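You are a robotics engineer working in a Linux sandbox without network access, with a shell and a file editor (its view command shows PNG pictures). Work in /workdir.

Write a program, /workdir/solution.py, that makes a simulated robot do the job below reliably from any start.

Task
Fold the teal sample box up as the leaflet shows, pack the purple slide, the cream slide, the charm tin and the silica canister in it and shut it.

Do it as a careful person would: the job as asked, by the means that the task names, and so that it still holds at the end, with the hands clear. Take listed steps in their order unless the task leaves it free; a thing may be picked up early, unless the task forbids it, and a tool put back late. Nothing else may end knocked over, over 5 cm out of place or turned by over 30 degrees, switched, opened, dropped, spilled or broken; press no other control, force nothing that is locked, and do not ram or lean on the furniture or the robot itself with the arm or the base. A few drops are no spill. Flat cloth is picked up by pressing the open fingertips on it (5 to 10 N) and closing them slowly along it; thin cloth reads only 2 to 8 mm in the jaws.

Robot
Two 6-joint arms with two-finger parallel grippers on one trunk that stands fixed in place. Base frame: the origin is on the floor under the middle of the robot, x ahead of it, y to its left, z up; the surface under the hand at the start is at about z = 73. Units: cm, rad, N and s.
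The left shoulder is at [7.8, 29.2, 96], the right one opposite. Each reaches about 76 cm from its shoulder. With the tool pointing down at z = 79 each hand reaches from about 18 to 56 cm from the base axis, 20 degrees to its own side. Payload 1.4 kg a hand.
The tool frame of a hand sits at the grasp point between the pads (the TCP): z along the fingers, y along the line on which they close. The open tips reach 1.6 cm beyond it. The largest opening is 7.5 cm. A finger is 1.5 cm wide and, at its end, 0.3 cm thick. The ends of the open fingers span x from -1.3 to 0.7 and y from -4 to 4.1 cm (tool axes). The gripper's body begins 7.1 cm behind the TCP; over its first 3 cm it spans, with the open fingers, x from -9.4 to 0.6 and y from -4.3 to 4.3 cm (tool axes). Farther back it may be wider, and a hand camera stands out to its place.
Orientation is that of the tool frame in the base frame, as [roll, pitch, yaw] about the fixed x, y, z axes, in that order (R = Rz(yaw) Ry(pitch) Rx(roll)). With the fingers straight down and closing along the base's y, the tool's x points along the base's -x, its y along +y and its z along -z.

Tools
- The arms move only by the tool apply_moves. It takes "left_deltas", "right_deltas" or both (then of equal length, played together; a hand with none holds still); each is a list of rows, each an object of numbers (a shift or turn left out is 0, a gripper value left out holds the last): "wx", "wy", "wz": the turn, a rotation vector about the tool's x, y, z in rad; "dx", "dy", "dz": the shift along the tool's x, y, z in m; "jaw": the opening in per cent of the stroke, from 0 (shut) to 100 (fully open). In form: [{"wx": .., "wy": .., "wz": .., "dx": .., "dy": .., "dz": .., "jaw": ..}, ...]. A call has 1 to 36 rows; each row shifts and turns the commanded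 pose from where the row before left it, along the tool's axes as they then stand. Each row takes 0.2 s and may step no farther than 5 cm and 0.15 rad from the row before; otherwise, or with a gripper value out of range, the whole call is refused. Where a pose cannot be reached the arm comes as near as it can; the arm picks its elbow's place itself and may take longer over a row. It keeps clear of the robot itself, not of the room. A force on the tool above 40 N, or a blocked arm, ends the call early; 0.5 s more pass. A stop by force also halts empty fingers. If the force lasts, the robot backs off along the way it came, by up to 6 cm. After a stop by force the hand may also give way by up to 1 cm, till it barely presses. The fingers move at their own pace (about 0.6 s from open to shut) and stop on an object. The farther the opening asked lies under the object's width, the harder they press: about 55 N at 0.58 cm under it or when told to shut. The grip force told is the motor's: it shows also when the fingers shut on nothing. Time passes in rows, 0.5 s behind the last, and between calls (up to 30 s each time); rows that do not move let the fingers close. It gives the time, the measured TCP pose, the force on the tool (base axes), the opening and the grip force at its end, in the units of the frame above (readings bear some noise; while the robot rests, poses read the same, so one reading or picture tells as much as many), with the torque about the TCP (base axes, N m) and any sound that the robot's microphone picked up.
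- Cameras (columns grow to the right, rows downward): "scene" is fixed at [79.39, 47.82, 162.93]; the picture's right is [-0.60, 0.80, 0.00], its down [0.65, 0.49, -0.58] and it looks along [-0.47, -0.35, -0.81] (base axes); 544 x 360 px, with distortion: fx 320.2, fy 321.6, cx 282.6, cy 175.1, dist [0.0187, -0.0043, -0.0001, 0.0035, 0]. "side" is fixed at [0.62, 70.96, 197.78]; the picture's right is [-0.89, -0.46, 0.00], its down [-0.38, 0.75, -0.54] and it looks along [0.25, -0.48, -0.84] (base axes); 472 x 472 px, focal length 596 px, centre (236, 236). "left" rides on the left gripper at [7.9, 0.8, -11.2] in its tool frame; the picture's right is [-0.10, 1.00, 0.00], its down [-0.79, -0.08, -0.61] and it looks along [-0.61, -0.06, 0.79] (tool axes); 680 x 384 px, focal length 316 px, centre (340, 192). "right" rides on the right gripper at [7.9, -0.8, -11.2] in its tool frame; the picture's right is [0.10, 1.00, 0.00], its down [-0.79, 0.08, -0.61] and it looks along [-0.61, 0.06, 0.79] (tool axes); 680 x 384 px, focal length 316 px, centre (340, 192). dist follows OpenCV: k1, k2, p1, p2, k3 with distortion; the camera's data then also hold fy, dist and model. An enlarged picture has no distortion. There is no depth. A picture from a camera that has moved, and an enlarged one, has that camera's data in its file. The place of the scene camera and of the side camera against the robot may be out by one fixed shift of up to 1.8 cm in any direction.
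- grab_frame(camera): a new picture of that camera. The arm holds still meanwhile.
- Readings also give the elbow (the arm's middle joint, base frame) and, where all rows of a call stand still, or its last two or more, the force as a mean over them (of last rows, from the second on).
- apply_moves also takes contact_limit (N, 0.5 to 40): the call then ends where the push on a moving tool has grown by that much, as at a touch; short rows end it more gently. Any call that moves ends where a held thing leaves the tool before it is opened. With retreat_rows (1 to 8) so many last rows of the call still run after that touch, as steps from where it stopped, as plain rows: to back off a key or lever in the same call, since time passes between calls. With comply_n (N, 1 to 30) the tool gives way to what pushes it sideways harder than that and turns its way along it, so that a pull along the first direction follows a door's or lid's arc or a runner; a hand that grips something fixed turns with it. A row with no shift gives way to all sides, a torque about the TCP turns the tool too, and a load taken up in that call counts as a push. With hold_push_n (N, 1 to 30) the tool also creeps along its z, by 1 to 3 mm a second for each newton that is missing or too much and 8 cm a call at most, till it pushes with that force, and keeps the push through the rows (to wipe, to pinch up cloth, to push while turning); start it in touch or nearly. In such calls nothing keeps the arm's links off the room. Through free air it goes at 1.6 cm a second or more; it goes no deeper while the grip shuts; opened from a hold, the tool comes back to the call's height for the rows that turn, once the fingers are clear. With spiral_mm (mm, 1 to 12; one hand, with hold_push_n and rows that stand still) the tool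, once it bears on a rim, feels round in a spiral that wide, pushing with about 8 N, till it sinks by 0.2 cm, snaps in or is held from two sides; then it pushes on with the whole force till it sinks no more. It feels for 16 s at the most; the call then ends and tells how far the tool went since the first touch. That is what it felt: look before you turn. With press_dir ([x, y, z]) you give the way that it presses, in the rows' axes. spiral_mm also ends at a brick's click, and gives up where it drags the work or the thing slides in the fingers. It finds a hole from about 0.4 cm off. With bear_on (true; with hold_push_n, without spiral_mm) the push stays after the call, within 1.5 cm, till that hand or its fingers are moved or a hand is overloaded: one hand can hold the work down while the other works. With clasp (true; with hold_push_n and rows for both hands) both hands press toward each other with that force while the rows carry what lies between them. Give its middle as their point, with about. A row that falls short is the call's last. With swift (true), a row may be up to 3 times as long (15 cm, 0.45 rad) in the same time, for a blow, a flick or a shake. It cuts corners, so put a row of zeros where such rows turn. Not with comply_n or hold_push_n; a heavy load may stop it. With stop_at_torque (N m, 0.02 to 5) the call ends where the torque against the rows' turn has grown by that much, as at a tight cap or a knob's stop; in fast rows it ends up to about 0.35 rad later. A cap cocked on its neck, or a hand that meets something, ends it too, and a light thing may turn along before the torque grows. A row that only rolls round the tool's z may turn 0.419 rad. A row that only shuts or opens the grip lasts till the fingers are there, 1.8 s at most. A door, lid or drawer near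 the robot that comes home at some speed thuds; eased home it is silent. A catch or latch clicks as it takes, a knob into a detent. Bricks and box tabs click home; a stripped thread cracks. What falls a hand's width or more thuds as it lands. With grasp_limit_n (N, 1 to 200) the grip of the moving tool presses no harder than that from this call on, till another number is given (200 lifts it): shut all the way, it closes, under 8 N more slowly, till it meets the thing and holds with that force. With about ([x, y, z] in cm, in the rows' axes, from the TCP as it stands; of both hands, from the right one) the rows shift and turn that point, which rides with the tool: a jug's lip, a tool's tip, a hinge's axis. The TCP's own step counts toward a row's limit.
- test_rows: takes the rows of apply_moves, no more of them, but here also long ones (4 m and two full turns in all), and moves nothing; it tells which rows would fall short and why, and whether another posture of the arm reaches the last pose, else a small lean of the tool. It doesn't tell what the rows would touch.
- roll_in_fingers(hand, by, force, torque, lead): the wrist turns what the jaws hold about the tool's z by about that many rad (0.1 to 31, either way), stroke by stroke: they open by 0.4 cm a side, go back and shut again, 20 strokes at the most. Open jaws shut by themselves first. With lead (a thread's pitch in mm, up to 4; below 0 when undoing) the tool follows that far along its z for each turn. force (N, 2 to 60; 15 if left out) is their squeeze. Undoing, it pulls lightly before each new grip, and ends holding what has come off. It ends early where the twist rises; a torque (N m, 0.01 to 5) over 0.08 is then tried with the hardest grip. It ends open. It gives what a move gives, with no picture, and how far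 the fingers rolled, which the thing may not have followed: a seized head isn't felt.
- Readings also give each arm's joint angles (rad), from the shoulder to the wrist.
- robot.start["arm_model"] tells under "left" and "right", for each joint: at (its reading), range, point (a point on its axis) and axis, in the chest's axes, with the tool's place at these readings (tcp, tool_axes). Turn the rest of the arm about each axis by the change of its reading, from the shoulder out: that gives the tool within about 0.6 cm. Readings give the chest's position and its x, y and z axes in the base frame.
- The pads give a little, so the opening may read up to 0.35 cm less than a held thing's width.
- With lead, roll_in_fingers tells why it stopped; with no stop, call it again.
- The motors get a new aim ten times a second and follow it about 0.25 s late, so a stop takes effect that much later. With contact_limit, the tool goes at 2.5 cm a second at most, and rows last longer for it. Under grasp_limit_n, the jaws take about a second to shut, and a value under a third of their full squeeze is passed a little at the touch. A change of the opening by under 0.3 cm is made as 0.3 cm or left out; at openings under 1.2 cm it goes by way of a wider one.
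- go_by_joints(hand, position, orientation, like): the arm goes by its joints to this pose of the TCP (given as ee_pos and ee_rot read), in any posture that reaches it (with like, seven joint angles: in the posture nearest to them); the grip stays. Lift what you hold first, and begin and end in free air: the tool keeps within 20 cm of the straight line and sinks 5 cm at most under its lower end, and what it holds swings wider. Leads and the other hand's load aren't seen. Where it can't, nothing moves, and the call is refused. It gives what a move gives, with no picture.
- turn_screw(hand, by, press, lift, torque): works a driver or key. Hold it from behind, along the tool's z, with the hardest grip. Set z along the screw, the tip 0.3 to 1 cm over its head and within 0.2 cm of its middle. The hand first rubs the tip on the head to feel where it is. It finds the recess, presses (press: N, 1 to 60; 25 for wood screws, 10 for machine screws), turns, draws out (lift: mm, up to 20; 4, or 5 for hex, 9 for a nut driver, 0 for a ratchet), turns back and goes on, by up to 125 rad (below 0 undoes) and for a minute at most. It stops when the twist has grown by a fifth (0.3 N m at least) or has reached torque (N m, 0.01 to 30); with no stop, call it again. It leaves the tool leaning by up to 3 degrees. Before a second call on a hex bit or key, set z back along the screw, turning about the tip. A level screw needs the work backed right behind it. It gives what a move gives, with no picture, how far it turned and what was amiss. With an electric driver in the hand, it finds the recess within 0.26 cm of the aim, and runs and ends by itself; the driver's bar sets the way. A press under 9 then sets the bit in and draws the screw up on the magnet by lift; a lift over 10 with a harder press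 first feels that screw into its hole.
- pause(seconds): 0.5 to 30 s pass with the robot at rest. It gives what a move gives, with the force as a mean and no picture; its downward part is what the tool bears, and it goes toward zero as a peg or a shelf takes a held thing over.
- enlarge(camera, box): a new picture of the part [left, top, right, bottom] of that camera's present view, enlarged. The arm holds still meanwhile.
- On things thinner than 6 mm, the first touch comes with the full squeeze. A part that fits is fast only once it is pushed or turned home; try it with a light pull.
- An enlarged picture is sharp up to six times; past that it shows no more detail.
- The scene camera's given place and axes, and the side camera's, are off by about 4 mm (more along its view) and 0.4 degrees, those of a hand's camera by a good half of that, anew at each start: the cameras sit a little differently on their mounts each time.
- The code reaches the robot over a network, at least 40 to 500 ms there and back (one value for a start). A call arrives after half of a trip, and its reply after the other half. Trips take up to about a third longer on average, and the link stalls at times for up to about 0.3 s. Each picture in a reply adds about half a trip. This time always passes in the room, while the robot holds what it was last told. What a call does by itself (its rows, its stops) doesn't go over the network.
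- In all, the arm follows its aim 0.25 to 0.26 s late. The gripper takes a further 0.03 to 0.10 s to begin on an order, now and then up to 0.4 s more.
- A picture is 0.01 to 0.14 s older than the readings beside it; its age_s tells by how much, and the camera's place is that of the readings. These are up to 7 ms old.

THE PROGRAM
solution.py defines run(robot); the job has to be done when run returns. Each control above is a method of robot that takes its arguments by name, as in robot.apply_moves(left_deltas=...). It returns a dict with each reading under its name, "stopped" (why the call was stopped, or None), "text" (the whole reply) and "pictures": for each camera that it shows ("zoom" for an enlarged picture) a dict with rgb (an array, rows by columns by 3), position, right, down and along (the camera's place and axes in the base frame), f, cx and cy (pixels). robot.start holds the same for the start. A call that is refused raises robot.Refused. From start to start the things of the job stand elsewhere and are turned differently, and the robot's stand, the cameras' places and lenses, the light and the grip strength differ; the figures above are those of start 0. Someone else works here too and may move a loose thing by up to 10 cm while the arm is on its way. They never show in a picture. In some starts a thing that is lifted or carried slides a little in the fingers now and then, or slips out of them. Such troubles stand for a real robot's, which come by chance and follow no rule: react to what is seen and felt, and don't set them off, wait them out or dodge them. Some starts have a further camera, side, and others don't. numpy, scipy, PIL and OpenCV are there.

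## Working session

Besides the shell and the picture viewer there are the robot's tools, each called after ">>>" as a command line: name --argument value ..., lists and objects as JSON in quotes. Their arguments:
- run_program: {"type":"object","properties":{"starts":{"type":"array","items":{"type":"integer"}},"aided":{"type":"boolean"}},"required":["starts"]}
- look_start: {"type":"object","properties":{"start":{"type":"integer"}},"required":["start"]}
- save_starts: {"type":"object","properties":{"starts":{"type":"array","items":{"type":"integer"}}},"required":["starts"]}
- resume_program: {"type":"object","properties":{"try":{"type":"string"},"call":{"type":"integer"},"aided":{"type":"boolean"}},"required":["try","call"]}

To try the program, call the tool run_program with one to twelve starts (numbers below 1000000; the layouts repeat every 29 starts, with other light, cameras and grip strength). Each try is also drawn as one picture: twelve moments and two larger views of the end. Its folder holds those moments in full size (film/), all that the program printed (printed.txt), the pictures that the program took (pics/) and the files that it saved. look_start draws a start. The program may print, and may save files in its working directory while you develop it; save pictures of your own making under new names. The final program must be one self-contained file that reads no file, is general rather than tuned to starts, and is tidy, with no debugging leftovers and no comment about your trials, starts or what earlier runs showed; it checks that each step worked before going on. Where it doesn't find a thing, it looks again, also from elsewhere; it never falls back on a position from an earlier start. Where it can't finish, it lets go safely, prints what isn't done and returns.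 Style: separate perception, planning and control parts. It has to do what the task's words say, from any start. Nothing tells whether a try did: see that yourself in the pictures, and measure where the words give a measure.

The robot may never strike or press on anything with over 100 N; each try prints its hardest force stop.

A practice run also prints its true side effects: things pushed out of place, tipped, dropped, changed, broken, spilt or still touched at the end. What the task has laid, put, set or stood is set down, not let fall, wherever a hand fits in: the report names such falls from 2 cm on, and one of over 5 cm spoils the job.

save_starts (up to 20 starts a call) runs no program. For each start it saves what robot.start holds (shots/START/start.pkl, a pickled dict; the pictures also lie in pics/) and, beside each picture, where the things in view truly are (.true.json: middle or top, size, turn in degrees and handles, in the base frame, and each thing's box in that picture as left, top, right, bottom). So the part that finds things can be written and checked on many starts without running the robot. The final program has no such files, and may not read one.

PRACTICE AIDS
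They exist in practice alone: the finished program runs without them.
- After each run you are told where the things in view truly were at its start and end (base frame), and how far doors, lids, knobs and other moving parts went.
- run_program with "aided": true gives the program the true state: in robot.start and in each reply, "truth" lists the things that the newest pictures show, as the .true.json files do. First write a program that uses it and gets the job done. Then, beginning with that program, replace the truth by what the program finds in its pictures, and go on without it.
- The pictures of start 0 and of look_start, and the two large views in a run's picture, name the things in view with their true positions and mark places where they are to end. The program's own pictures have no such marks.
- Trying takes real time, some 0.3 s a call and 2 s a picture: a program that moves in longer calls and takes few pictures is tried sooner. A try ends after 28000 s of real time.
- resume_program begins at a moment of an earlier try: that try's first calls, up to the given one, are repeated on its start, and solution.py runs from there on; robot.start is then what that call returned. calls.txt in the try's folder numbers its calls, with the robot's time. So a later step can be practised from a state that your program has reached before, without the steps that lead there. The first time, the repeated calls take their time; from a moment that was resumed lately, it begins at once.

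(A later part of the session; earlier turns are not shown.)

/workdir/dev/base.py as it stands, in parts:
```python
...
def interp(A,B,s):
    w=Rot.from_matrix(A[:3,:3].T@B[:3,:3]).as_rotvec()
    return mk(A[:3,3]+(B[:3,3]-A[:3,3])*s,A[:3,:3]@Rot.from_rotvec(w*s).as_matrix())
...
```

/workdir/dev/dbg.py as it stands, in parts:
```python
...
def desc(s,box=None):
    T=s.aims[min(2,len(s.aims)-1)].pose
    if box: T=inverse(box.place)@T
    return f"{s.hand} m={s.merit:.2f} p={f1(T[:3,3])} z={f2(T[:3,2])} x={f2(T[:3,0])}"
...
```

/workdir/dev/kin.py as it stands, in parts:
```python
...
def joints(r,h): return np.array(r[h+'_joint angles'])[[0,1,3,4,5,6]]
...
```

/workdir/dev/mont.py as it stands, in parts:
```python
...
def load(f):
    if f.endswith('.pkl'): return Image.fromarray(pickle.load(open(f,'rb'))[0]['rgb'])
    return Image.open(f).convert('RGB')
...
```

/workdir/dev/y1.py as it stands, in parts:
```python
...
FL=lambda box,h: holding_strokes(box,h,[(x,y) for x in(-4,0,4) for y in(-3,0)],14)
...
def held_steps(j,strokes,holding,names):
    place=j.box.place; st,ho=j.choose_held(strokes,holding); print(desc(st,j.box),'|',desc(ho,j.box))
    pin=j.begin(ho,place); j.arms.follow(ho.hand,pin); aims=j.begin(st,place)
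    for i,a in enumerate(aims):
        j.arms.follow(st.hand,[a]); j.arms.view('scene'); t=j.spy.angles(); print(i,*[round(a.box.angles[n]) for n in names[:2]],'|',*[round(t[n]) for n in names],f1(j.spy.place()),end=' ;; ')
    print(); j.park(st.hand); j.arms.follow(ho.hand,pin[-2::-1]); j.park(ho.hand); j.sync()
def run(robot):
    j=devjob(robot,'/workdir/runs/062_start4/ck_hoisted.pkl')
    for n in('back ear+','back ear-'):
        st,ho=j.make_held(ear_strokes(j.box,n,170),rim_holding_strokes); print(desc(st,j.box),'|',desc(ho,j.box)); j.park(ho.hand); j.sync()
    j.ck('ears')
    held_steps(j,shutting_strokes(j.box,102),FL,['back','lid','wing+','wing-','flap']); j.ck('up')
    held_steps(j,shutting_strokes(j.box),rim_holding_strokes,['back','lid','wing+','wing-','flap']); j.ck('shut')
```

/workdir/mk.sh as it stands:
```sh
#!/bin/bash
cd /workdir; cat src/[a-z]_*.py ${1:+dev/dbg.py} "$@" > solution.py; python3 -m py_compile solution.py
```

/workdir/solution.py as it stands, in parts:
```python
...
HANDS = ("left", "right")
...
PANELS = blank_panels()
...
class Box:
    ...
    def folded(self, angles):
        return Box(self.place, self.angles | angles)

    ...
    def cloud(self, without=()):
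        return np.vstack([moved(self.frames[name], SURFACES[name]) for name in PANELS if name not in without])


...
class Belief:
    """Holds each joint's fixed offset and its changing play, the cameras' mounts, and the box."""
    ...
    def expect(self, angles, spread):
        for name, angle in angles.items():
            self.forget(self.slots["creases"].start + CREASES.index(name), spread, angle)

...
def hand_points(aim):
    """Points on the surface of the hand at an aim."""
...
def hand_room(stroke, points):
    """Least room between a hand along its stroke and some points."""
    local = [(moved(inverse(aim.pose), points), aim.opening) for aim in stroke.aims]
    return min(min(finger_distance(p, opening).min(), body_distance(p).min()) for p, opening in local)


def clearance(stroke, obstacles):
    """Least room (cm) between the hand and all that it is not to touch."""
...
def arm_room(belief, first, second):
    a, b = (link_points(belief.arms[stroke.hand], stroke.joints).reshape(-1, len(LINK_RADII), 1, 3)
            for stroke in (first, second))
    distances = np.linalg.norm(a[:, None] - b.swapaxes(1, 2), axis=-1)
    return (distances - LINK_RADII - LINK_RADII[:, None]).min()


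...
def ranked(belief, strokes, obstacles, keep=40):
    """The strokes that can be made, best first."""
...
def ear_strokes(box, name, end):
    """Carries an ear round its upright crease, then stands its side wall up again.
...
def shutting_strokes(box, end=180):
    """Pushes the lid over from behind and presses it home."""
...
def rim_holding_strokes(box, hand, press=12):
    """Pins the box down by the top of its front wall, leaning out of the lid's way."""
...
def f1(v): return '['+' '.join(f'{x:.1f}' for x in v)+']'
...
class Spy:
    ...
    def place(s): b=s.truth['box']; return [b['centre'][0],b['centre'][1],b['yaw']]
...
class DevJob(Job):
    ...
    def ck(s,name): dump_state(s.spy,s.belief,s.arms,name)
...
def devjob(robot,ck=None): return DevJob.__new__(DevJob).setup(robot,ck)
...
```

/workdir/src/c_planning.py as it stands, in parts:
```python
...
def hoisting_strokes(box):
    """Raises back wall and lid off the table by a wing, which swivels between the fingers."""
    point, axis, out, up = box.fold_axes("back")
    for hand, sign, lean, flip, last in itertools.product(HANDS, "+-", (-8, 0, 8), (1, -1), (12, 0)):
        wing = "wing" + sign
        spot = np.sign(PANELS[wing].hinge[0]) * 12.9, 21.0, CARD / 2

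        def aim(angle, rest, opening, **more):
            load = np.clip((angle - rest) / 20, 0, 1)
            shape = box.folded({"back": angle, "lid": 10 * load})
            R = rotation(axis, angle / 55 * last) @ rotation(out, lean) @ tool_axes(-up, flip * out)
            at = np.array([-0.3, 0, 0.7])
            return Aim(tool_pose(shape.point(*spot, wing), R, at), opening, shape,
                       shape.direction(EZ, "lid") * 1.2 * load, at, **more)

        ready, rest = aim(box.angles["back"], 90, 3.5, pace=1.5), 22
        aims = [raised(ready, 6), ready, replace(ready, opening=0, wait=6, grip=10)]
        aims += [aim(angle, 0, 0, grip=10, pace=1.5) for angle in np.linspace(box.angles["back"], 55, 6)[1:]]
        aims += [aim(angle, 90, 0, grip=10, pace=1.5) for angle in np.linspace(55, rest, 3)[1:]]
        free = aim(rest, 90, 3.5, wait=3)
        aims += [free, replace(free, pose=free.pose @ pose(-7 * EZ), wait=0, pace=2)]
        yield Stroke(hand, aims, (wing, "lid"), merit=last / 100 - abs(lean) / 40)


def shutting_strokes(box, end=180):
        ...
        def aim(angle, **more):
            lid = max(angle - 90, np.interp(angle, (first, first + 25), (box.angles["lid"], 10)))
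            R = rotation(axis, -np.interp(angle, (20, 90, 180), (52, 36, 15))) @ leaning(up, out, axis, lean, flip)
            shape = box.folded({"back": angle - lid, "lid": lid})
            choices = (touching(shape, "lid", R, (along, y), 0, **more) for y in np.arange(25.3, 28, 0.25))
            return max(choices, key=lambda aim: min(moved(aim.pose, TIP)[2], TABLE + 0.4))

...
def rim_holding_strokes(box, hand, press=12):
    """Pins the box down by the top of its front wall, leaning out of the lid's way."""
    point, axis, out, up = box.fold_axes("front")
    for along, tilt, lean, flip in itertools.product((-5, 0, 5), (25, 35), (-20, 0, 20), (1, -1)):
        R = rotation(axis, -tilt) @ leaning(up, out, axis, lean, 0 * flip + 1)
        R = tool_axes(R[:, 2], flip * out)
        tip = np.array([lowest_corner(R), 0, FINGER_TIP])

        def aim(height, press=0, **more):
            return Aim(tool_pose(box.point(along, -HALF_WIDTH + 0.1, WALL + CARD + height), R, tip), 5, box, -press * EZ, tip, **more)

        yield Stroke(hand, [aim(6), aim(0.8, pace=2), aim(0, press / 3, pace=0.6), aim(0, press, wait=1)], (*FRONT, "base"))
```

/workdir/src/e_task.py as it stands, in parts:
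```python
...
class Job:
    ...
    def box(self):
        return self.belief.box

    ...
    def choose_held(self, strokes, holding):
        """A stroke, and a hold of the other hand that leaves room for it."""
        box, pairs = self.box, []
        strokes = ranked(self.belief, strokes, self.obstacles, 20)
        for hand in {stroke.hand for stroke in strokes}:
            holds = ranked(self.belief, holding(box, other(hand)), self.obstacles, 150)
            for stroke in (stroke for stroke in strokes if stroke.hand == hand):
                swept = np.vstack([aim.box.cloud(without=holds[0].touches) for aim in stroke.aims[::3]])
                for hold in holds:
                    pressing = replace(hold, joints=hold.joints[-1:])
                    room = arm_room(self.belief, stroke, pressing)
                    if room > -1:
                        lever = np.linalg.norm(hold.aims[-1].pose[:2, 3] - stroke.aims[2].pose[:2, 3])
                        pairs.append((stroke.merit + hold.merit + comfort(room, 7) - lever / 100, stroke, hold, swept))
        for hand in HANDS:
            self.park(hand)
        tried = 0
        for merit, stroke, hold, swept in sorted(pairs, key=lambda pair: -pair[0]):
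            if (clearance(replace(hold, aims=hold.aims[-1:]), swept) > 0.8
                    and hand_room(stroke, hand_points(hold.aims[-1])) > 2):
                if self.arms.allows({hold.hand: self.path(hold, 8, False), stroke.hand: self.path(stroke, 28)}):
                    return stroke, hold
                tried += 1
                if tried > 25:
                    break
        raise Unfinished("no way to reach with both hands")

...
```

```bash
cd /workdir && python3 - <<'E'
p='/workdir/src/e_task.py'; s=open(p).read()
s=s.replace("for stroke in (stroke for stroke in strokes if stroke.hand == hand):","for stroke in (stroke for stroke in strokes if stroke.hand == hand and holds):")
open(p,'w').write(s)
E
cat >> dev/dbg.py <<'E'
def offjob(ck):
    d=pickle.load(open(ck,'rb')); j=Job.__new__(Job); j.belief=b=Belief(d['start']); b.mean,b.cov,b.last_joints=d['mean'],d['cov'],d['last']; j.obstacles=np.zeros((0,3))
    class A: allows=lambda s,p: True
    j.arms=A(); j.park=lambda h: None; j.path=lambda *a: None; return j
E
./mk.sh dev/y1.py; cat > tmp/t3.py <<'E'
exec(open('/workdir/solution.py').read())
j=offjob('/workdir/runs/062_start4/ck_hoisted.pkl')
def t(n,g,h):
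    try: st,ho=j.choose_held(g,h); print(n,desc(st,j.box),'|',desc(ho,j.box))
    except Unfinished as e: print(n,e)
for n in('back ear+','back ear-'): t(n,ear_strokes(j.box,n,170),rim_holding_strokes)
j.belief.expect({'back':45,'lid':5,'back ear+':92,'back ear-':92},1)
t('shut',shutting_strokes(j.box),rim_holding_strokes)
st=ranked(j.belief,shutting_strokes(j.box),j.obstacles)[0]; hs=ranked(j.belief,rim_holding_strokes(j.box,'left'),j.obstacles)
for ho in hs[:12]:
    swept=np.vstack([a.box.cloud(without=ho.touches) for a in st.aims[::3]])
    print(desc(ho,j.box),arm_room(j.belief,st,replace(ho,joints=ho.joints[-1:])).round(1),round(clearance(replace(ho,aims=ho.aims[-1:]),swept),1),round(hand_room(st,hand_points(ho.aims[-1])),1))
E
python3 tmp/t3.py
```

```text
back ear+ right m=-0.87 p=[7.0 9.2 4.6] z=[-0.08 -0.31 -0.95] x=[0.61 -0.77 0.20] | left m=0.00 p=[4.3 -7.1 8.0] z=[0.34 0.40 -0.85] x=[-0.15 0.92 0.37]
back ear- right m=-0.87 p=[-6.3 9.7 4.3] z=[-0.38 -0.42 -0.82] x=[0.65 -0.76 0.09] | left m=0.00 p=[-4.3 -7.1 8.0] z=[-0.34 0.40 -0.85] x=[0.15 0.92 0.37]
shut no way to reach with both hands
left m=0.00 p=[-4.4 -7.9 7.6] z=[-0.34 0.40 -0.85] x=[-0.15 -0.92 -0.37] -0.1 -0.4 -1.3
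left m=0.00 p=[-4.3 -7.1 8.0] z=[-0.34 0.40 -0.85] x=[0.15 0.92 0.37] 6.1 0.6 -1.2
left m=0.00 p=[-4.4 -8.2 7.5] z=[-0.34 0.54 -0.77] x=[-0.22 -0.84 -0.49] 1.3 0.1 -0.6
left m=0.00 p=[-4.2 -7.4 8.0] z=[-0.34 0.54 -0.77] x=[0.22 0.84 0.49] 7.3 0.6 -0.5
left m=0.00 p=[0.6 -7.9 7.6] z=[-0.34 0.40 -0.85] x=[-0.15 -0.92 -0.37] 2.0 -0.3 -1.3
left m=0.00 p=[0.7 -7.1 8.0] z=[-0.34 0.40 -0.85] x=[0.15 0.92 0.37] 7.8 0.6 -0.1
left m=0.00 p=[0.0 -8.0 7.7] z=[0.00 0.42 -0.91] x=[-0.00 -0.91 -0.42] -1.1 0.0 -1.2
left m=0.00 p=[0.0 -7.1 8.1] z=[0.00 0.42 -0.91] x=[0.00 0.91 0.42] 5.6 0.6 -0.8
left m=0.00 p=[-0.6 -7.9 7.6] z=[0.34 0.40 -0.85] x=[0.15 -0.92 -0.37] -3.5 -0.4 -1.3
left m=0.00 p=[-0.7 -7.1 8.0] z=[0.34 0.40 -0.85] x=[-0.15 0.92 0.37] 4.2 0.6 -0.8
left m=0.00 p=[0.6 -8.2 7.5] z=[-0.34 0.54 -0.77] x=[-0.22 -0.84 -0.49] 4.3 0.1 -0.6
left m=0.00 p=[0.8 -7.4 8.0] z=[-0.34 0.54 -0.77] x=[0.22 0.84 0.49] 8.7 0.7 0.0
```

```bash
cd /workdir && python3 - <<'E'
p='/workdir/src/c_planning.py'; s=open(p).read()
s=s.replace("for y in np.arange(25.3, 28, 0.25))","for y in np.arange(np.interp(angle, (100, 140), (25.3, 19.5)), 28, 0.25))")
s=s.replace("(20, 90, 180), (52, 36, 15))","(20, 90, 180), (52, 38, 25))")
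s=s.replace("itertools.product((-5, 0, 5), (25, 35), (-20, 0, 20), (1, -1))","itertools.product((-5, 0, 5), (30, 40), (-20, 0, 20), (1, -1))")
open(p,'w').write(s)
p='/workdir/src/e_task.py'; s=open(p).read()
s=s.replace("swept) > 0.8","swept) > 0.4")
open(p,'w').write(s)
E
./mk.sh dev/y1.py; python3 tmp/t3.py | sed -n 3,7p
```

```text
shut right m=0.00 p=[-0.0 21.2 13.8] z=[0.00 -0.72 -0.69] x=[1.00 0.00 0.00] | left m=0.00 p=[0.8 -7.2 8.0] z=[-0.34 0.47 -0.81] x=[0.18 0.88 0.43]
left m=0.00 p=[-4.4 -8.0 7.6] z=[-0.34 0.47 -0.81] x=[-0.18 -0.88 -0.43] 6.0 -0.1 4.4
left m=0.00 p=[-4.2 -7.2 8.0] z=[-0.34 0.47 -0.81] x=[0.18 0.88 0.43] 12.4 0.6 4.2
left m=0.00 p=[-4.4 -8.3 7.5] z=[-0.34 0.60 -0.72] x=[-0.26 -0.80 -0.55] 7.1 0.3 6.5
left m=0.00 p=[-4.1 -7.6 8.0] z=[-0.34 0.60 -0.72] x=[0.26 0.80 0.55] 12.6 0.6 6.8
```

>>> resume_program --try "062_start4" --call 456 --aided true

```text
start 4: the program ran to its end; ended at 1363 s after 142 calls; force stops 0; side effects: none; picture: runs/068_start4/film.png
truly, at the start (base frame, cm): teal sample box middle [41.2, 5.8, 73.1], turned -179.0 degrees; purple slide middle [29.1, 44.7, 75.2], turned -108.0 degrees; teal sample box inside top [41.2, 5.6, 73.3], turned -179.0 degrees; cream slide middle [52.5, 45.4, 75.2], turned 34.0 degrees; charm tin middle [26.9, -25.5, 74.1], turned 13.0 degrees; silica canister middle [43.0, -36.8, 74.5], turned 57.0 degrees; teal sample box inner wall middle [41.0, 22.9, 73.1], turned to -0.0 degrees (shut 90.0, open 0.0); teal sample box right front ear middle [27.5, 15.8, 73.1], turned to -0.0 degrees (shut 90.0, open 0.0); teal sample box wall top middle [41.0, 19.7, 73.1], turned to -0.0 degrees (shut 90.0, open 0.0); teal sample box front wall middle [41.1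, 16.4, 73.1], turned to -0.0 degrees (shut 90.0, open 0.0); teal sample box right side middle [27.6, 5.6, 73.1], turned to 0.0 degrees (shut 90.0, open 0.0); teal sample box right back ear middle [27.8, -4.7, 73.1], turned to 0.0 degrees (shut 90.0, open 0.0); teal sample box right lid wing middle [29.1, -15.5, 73.1], turned to 0.0 degrees (shut 90.0, open 0.0); teal sample box left front ear middle [54.7, 16.2, 73.1], turned to -0.0 degrees (shut 90.0, open 0.0); teal sample box back wall middle [41.4, -4.8, 73.1], turned to -0.0 degrees (shut 90.0, open 0.0); teal sample box lid middle [41.5, -14.9, 73.1], turned to -0.0 degrees (shut 90.0, open 0.0)
truly, at the end (base frame, cm): teal sample box middle [41.8, 8.5, 73.1], turned -177.0 degrees; purple slide middle [29.1, 44.7, 75.2], turned -108.0 degrees; teal sample box inside top [41.8, 8.4, 73.3], turned -177.0 degrees; cream slide middle [52.5, 45.4, 75.2], turned 34.0 degrees; charm tin middle [26.6, -25.5, 74.1], turned 14.0 degrees; silica canister middle [43.0, -36.8, 74.5], turned 57.0 degrees; teal sample box wall top middle [41.5, 15.9, 79.1], turned to 86.8 degrees (shut 90.0, open 0.0); teal sample box front wall middle [41.5, 16.2, 76.1], turned to 89.5 degrees (shut 90.0, open 0.0); teal sample box inner wall middle [41.5, 15.5, 76.2], turned to 92.5 degrees (shut 90.0, open 0.0); teal sample box lid flap middle [42.6, -7.2, 91.0], turned to 96.0 degrees (shut 90.0, open 0.0); teal sample box right lid wing middle [31.8, -5.1, 85.0], turned to 79.0 degrees (shut 90.0, open 0.0); teal sample box right side middle [31.1, 8.0, 76.1], turned to 89.1 degrees (shut 90.0, open 0.0); teal sample box lid middle [42.5, -6.4, 83.8], turned to 18.8 degrees (shut 90.0, open 0.0); teal sample box left side middle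 [52.4, 9.0, 76.1], turned to 91.2 degrees (shut 90.0, open 0.0); teal sample box right back ear middle [34.4, 1.1, 76.1], turned to 95.5 degrees (shut 90.0, open 0.0); teal sample box left lid wing middle [52.5, -4.1, 85.1], turned to 93.5 degrees (shut 90.0, open 0.0)
truly, parts that move: teal sample box inner wall turns from 90 (shut) to 0 (open) degrees: -0 at the start, -0 to 97 on the way, 92.5 at the end; teal sample box right front ear turns from 90 (shut) to 0 (open) degrees: -0 at the start, -0 to -0 on the way, -0 at the end; teal sample box wall top turns from 90 (shut) to 0 (open) degrees: -0 at the start, -0 to 86.9 on the way, 86.8 at the end; teal sample box front wall turns from 90 (shut) to 0 (open) degrees: -0 at the start, -0 to 90.4 on the way, 89.5 at the end; teal sample box right side turns from 90 (shut) to 0 (open) degrees: 0 at the start, 0 to 90.5 on the way, 89.1 at the end; teal sample box right back ear turns from 90 (shut) to 0 (open) degrees: 0 at the start, 0 to 172 on the way, 95.5 at the end; teal sample box right lid wing turns from 90 (shut) to 0 (open) degrees: 0 at the start, 0 to 83.9 on the way, 79 at the end; teal sample box left front ear turns from 90 (shut) to 0 (open) degrees: -0 at the start, -0 to -0 on the way, -0 at the end
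2] x=[0.65 -0.76 0.09] | left m=0.00 p=[-4.2 -7.2 8.0] z=[-0.34 0.47 -0.81] x=[0.18 0.88 0.43]
 498 [41.7 8.5 -177.0] back=2? lid=8 flap=96 be+=95 be-=93? w+=84 w-=94
CK ears call 498
right m=0.00 p=[-0.0 27.7 1.6] z=[-0.00 -0.79 -0.62] x=[1.00 -0.00 -0.00] | left m=0.00 p=[4.5 -0.0 1.8] z=[-0.50 0.03 -0.87] x=[0.86 -0.05 -0.50]
0 3 8 | 2 8 84 94 95 [41.8 8.5 -177.0] ;; 1 3 8 | 2 8 84 94 95 [41.8 8.5 -177.0] ;; 2 3 8 | 2 8 84 94 95 [41.8 8.5 -177.0] ;; 3 7 8 | 4 10 84 94 95 [41.8 8.5 -177.0] ;; 4 14 9 | 9 14 84 94 95 [41.8 8.5 -177.0] ;; 5 23 10 | 14 19 84 94 95 [41.8 8.5 -177.0] ;; 6 32 10 | 20 24 84 94 95 [41.8 8.5 -177.0] ;; 7 43 10 | 28 28 84 94 95 [41.8 8.5 -177.0] ;; 8 54 10 | 40 28 84 94 95 [41.8 8.5 -177.0] ;; 9 66 10 | 53 28 84 94 95 [41.8 8.5 -177.0] ;; 10 79 10 | 66 27 84 94 103 [41.8 8.5 -177.0] ;; 11 90 12 | 75 26 84 94 114 [41.8 8.5 -177.0] ;; 12 73 10 | 66 20 84 94 98 [41.8 8.5 -177.0] ;; 13 54 10 | 51 16 84 94 96 [41.8 8.5 -177.0] ;; 14 35 10 | 34 12 84 94 96 [41.8 8.5 -177.0] ;; 15 35 10 | 29 11 84 94 96 [41.8 8.5 -177.0] ;; 16 35 10 | 28 11 84 94 96 [41.8 8.5 -177.0] ;; 
 542 [41.8 8.5 -177.0] back=28? lid=11 flap=96 be+=95 be-=93? w+=84 w-=94
CK up call 542
right m=0.00 p=[0.0 24.0 10.4] z=[0.00 -0.74 -0.67] x=[1.00 0.00 0.00] | left m=0.00 p=[0.8 -7.2 8.0] z=[-0.34 0.47 -0.81] x=[0.18 0.88 0.43]
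0 28 11 | 28 11 84 94 96 [41.8 8.5 -178.0] ;; 1 28 11 | 28 11 84 94 96 [41.8 8.5 -178.0] ;; 2 28 11 | 28 11 84 94 96 [41.8 8.5 -178.0] ;; 3 34 11 | 33 11 84 94 96 [41.8 8.5 -178.0] ;; 4 43 10 | 40 13 84 94 96 [41.8 8.5 -178.0] ;; 5 53 10 | 49 15 84 94 96 [41.8 8.5 -178.0] ;; 6 64 10 | 59 17 84 94 96 [41.8 8.5 -178.0] ;; 7 76 10 | 70 20 84 94 96 [41.8 8.5 -178.0] ;; 8 89 10 | 80 22 84 94 96 [41.8 8.5 -178.0] ;; 9 90 22 | 90 22 84 94 96 [41.8 8.5 -178.0] ;; 10 90 36 | 90 34 84 94 96 [41.8 8.5 -178.0] ;; 11 90 50 | 90 38 84 94 96 [41.8 8.5 -178.0] ;; 12 90 55 | 91 38 84 94 96 [41.8 8.5 -177.0] ;; 13 90 60 | 91 38 83 94 96 [41.8 8.5 -177.0] ;; 14 90 65 | 91 38 83 94 96 [41.8 8.5 -177.0] ;; 15 90 70 | 91 38 82 94 96 [41.8 8.5 -177.0] ;; 16 90 75 | 91 38 82 94 96 [41.8 8.5 -177.0] ;; 17 90 80 | 91 38 81 94 96 [41.8 8.5 -177.0] ;; 18 90 85 | 91 38 79 94 96 [41.8 8.5 -177.0] ;; 19 90 90 | 91 38 79 94 96 [41.8 8.5 -177.0] ;; 20 90 90 | 91 38 79 94 96 [41.8 8.5 -177.0] ;; 21 90 90 | 91 38 79 94 96 [41.9 8.5 -177.0] ;; 22 90 90 | 91 36 79 94 96 [41.9 8.6 -177.0] ;; 
 598 [41.8 8.5 -177.0] back=45? lid=19 flap=96 be+=96 be-=93? w+=79 w-=94
CK shut call 598
```

```bash
cd /workdir
python3 - <<'E'
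p='/workdir/src/c_planning.py'; s=open(p).read()
s=s.replace('''    for hand, sign, lean, flip, last in itertools.product(HANDS, "+-", (-8, 0, 8), (1, -1), (12, 0)):
        wing = "wing" + sign
''','''    for hand, sign, inward, flip, last in itertools.product(HANDS, "+-", (14, 8), (1, -1), (12, 0)):
        wing, lean = "wing" + sign, inward * np.sign(PANELS["wing" + sign].hinge[0]) * -1
''')
s=s.replace('shape = box.folded({"back": angle, "lid": 10 * load})','shape = box.folded({"back": angle, "lid": 12 * load, wing: 106})')
s=s.replace("wait=6, grip=10)]","wait=6, grip=6)]").replace("grip=10, pace=1.5","grip=6, pace=1.5").replace("merit=last / 100 - abs(lean) / 40)","merit=last / 100 + inward / 40)")
s=s.replace("np.interp(angle, (100, 140), (25.3, 19.5))","np.interp(angle, (40, 80, 140), (25, 23, 19.5))")
open(p,'w').write(s)
p='/workdir/dev/y1.py'; s=open(p).read()
a=s.index('def run(robot)')
s=s[:a]+'''def run(robot):
    j=devjob(robot,'/workdir/runs/068_start4/ck_ears.pkl')
    held_steps(j,hoisting_strokes(j.box),FL,['back','lid','wing+','wing-','flap']); j.ck('hoisted')
    held_steps(j,shutting_strokes(j.box),rim_holding_strokes,['back','lid','wing+','wing-','flap']); j.ck('shut')
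'''
s=s.replace(",f1(j.spy.place()),end=' ;; ')",",end=' ;; ')")
open(p,'w').write(s)
E
./mk.sh dev/y1.py; cat > tmp/t3.py <<'E'
exec(open('/workdir/solution.py').read())
j=offjob('/workdir/runs/068_start4/ck_ears.pkl')
def t(n,g,h):
    try: st,ho=j.choose_held(g,h); print(n,desc(st,j.box),'|',desc(ho,j.box))
    except Unfinished as e: print(n,e)
t('hoist',hoisting_strokes(j.box),FL)
j.belief.expect({'back':20,'lid':8},1)
t('shut',shutting_strokes(j.box),rim_holding_strokes)
E
python3 tmp/t3.py
```

```text
hoist right m=-0.06 p=[9.4 21.2 4.0] z=[0.14 0.01 -0.99] x=[-0.00 1.00 0.01] | left m=-0.25 p=[-4.0 -3.5 1.8] z=[0.03 0.50 -0.87] x=[-0.05 -0.86 -0.50]
shut right m=0.00 p=[-0.0 25.5 6.8] z=[-0.00 -0.77 -0.64] x=[1.00 -0.00 -0.00] | left m=0.00 p=[0.8 -7.2 8.0] z=[-0.34 0.47 -0.81] x=[0.18 0.88 0.43]
```

>>> resume_program --try "068_start4" --call 498 --aided true

```text
start 4: the program ran to its end; ended at 1359 s after 90 calls; force stops 0; side effects: none; picture: runs/069_start4/film.png
truly, at the start (base frame, cm): teal sample box middle [41.2, 5.8, 73.1], turned -179.0 degrees; purple slide middle [29.1, 44.7, 75.2], turned -108.0 degrees; teal sample box inside top [41.2, 5.6, 73.3], turned -179.0 degrees; cream slide middle [52.5, 45.4, 75.2], turned 34.0 degrees; charm tin middle [26.9, -25.5, 74.1], turned 13.0 degrees; silica canister middle [43.0, -36.8, 74.5], turned 57.0 degrees; teal sample box inner wall middle [41.0, 22.9, 73.1], turned to -0.0 degrees (shut 90.0, open 0.0); teal sample box right front ear middle [27.5, 15.8, 73.1], turned to -0.0 degrees (shut 90.0, open 0.0); teal sample box wall top middle [41.0, 19.7, 73.1], turned to -0.0 degrees (shut 90.0, open 0.0); teal sample box front wall middle [41.1, 16.4, 73.1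], turned to -0.0 degrees (shut 90.0, open 0.0); teal sample box right side middle [27.6, 5.6, 73.1], turned to 0.0 degrees (shut 90.0, open 0.0); teal sample box right back ear middle [27.8, -4.7, 73.1], turned to 0.0 degrees (shut 90.0, open 0.0); teal sample box right lid wing middle [29.1, -15.5, 73.1], turned to 0.0 degrees (shut 90.0, open 0.0); teal sample box left front ear middle [54.7, 16.2, 73.1], turned to -0.0 degrees (shut 90.0, open 0.0); teal sample box back wall middle [41.4, -4.8, 73.1], turned to -0.0 degrees (shut 90.0, open 0.0); teal sample box lid middle [41.5, -14.9, 73.1], turned to -0.0 degrees (shut 90.0, open 0.0)
truly, at the end (base frame, cm): teal sample box middle [41.9, 8.5, 73.1], turned -177.0 degrees; purple slide middle [29.1, 44.7, 75.2], turned -108.0 degrees; teal sample box inside top [41.9, 8.3, 73.3], turned -177.0 degrees; cream slide middle [52.5, 45.4, 75.2], turned 34.0 degrees; charm tin middle [26.6, -25.5, 74.1], turned 14.0 degrees; silica canister middle [43.0, -36.8, 74.5], turned 57.0 degrees; teal sample box wall top middle [41.5, 15.8, 79.0], turned to 91.3 degrees (shut 90.0, open 0.0); teal sample box front wall middle [41.5, 16.1, 76.1], turned to 89.5 degrees (shut 90.0, open 0.0); teal sample box inner wall middle [41.6, 15.4, 76.1], turned to 88.0 degrees (shut 90.0, open 0.0); teal sample box right side middle [31.3, 7.9, 76.1], turned to 90.4 degrees (shut 90.0, open 0.0); teal sample box right lid wing middle [32.5, -3.5, 85.3], turned to 94.8 degrees (shut 90.0, open 0.0); teal sample box lid flap middle [42.6, -4.5, 91.7], turned to 94.5 degrees (shut 90.0, open 0.0); teal sample box lid middle [42.6, -5.1, 84.4], turned to 28.4 degrees (shut 90.0, open 0.0); teal sample box left side middle [52.5, 9.0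, 76.1], turned to 91.2 degrees (shut 90.0, open 0.0); teal sample box right back ear middle [34.6, 1.0, 76.1], turned to 95.3 degrees (shut 90.0, open 0.0); teal sample box left lid wing middle [52.6, -2.5, 85.3], turned to 93.5 degrees (shut 90.0, open 0.0)
truly, parts that move: teal sample box inner wall turns from 90 (shut) to 0 (open) degrees: -0 at the start, -0 to 97 on the way, 88 at the end; teal sample box right front ear turns from 90 (shut) to 0 (open) degrees: -0 at the start, -0 to -0 on the way, -0 at the end; teal sample box wall top turns from 90 (shut) to 0 (open) degrees: -0 at the start, -0 to 91.4 on the way, 91.3 at the end; teal sample box front wall turns from 90 (shut) to 0 (open) degrees: -0 at the start, -0 to 90.4 on the way, 89.5 at the end; teal sample box right side turns from 90 (shut) to 0 (open) degrees: 0 at the start, 0 to 90.5 on the way, 90.4 at the end; teal sample box right back ear turns from 90 (shut) to 0 (open) degrees: 0 at the start, 0 to 172 on the way, 95.3 at the end; teal sample box right lid wing turns from 90 (shut) to 0 (open) degrees: 0 at the start, 0 to 98.4 on the way, 94.8 at the end; teal sample box left front ear turns from 90 (shut) to 0 (open) degrees: -0 at the start, -0 to -0 on the way, -0 at the end
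right m=-0.06 p=[9.4 21.2 4.0] z=[0.14 0.01 -0.99] x=[-0.00 1.00 0.01] | left m=-0.25 p=[-4.0 -3.5 1.8] z=[0.03 0.50 -0.87] x=[-0.05 -0.86 -0.50]
0 2 0 | 2 8 84 94 95 ;; 1 2 0 | 2 8 85 94 95 ;; 2 2 0 | 2 8 98 94 95 ;; 3 13 8 | 13 8 98 94 95 ;; 4 24 12 | 22 14 97 94 95 ;; 5 34 12 | 31 16 97 94 95 ;; 6 44 12 | 42 12 98 94 95 ;; 7 55 12 | 52 10 98 94 95 ;; 8 38 0 | 29 19 97 94 95 ;; 9 22 0 | 16 13 97 94 95 ;; 10 22 0 | 16 10 95 94 95 ;; 11 22 0 | 16 10 95 94 95 ;; 
 532 [41.9 8.4 -177.0] back=16? lid=10 flap=95 be+=95 be-=93? w+=95 w-=94
CK hoisted call 532
right m=0.00 p=[0.0 25.8 5.9] z=[0.00 -0.77 -0.63] x=[1.00 0.00 0.00] | left m=0.00 p=[-0.8 -7.2 8.0] z=[0.34 0.47 -0.81] x=[-0.18 0.88 0.43]
0 16 10 | 16 10 95 94 95 ;; 1 16 10 | 16 10 95 94 95 ;; 2 16 10 | 16 10 95 94 95 ;; 3 23 10 | 21 11 95 94 95 ;; 4 32 10 | 28 14 95 94 95 ;; 5 43 10 | 36 18 95 94 95 ;; 6 56 10 | 47 21 95 94 95 ;; 7 69 10 | 59 24 95 94 95 ;; 8 83 10 | 74 24 95 94 95 ;; 9 90 18 | 86 24 95 94 95 ;; 10 90 34 | 90 30 95 94 95 ;; 11 90 50 | 90 45 95 94 95 ;; 12 90 55 | 90 52 95 94 95 ;; 13 90 60 | 90 52 95 94 95 ;; 14 90 65 | 90 52 95 94 95 ;; 15 90 70 | 90 52 95 94 95 ;; 16 90 75 | 90 52 95 94 95 ;; 17 90 80 | 90 52 95 94 95 ;; 18 90 85 | 90 52 95 94 95 ;; 19 90 90 | 90 53 95 94 95 ;; 20 90 90 | 90 53 95 94 94 ;; 21 90 90 | 90 53 95 94 94 ;; 22 90 90 | 90 43 95 94 95 ;; 
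 588 [41.9 8.5 -177.0] back=47? lid=28 flap=94 be+=95 be-=93? w+=95 w-=94
CK shut call 588
```

```bash
cd /workdir && ls src dev tmp | head -100 && wc -l src/*.py dev/*.py && ls runs/069_start4 runs/069_start4/film
```

```text
dev:
all.py
base.py
dbg.py
kin.py
lg.py
model.py
mont.py
see.py
x0.py
x1.py
x2.py
x3.py
x4.py
x5.py
x6.py
x7.py
xp.py
y1.py
y2.py

src:
a_geometry.py
b_perception.py
c_planning.py
d_control.py
e_task.py

tmp:
a.png
blank.png
c.py
c2.py
c3.py
c4.py
cal.pkl
f.py
g.py
gd.py
k.py
k2.py
ls.py
m.py
r.py
t1.py
t2.py
t3.py
top.py
   342 src/a_geometry.py
   280 src/b_perception.py
   446 src/c_planning.py
   153 src/d_control.py
    91 src/e_task.py
     8 dev/all.py
    83 dev/base.py
   129 dev/dbg.py
    37 dev/kin.py
    15 dev/lg.py
    30 dev/model.py
    14 dev/mont.py
   115 dev/see.py
    41 dev/x0.py
    17 dev/x1.py
    34 dev/x2.py
    18 dev/x3.py
    15 dev/x4.py
    27 dev/x5.py
    17 dev/x6.py
    22 dev/x7.py
    19 dev/xp.py
    13 dev/y1.py
    14 dev/y2.py
  1980 total
runs/069_start4:
calls.txt
ck_hoisted.pkl
ck_shut.pkl
film
film.png
log.txt
pics
printed.txt
solution.py
v501_left.png
v501_left.vw
v504_right.png
v504_right.vw
v535_left.png
v535_left.vw
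v538_right.png
v538_right.vw

runs/069_start4/film:
00_1166s.png
01_1274s.png
02_1281s.png
03_1287s.png
04_1303s.png
05_1320s.png
06_1326s.png
07_1330s.png
08_1334s.png
09_1337s.png
10_1342s.png
11_1359s.png
```

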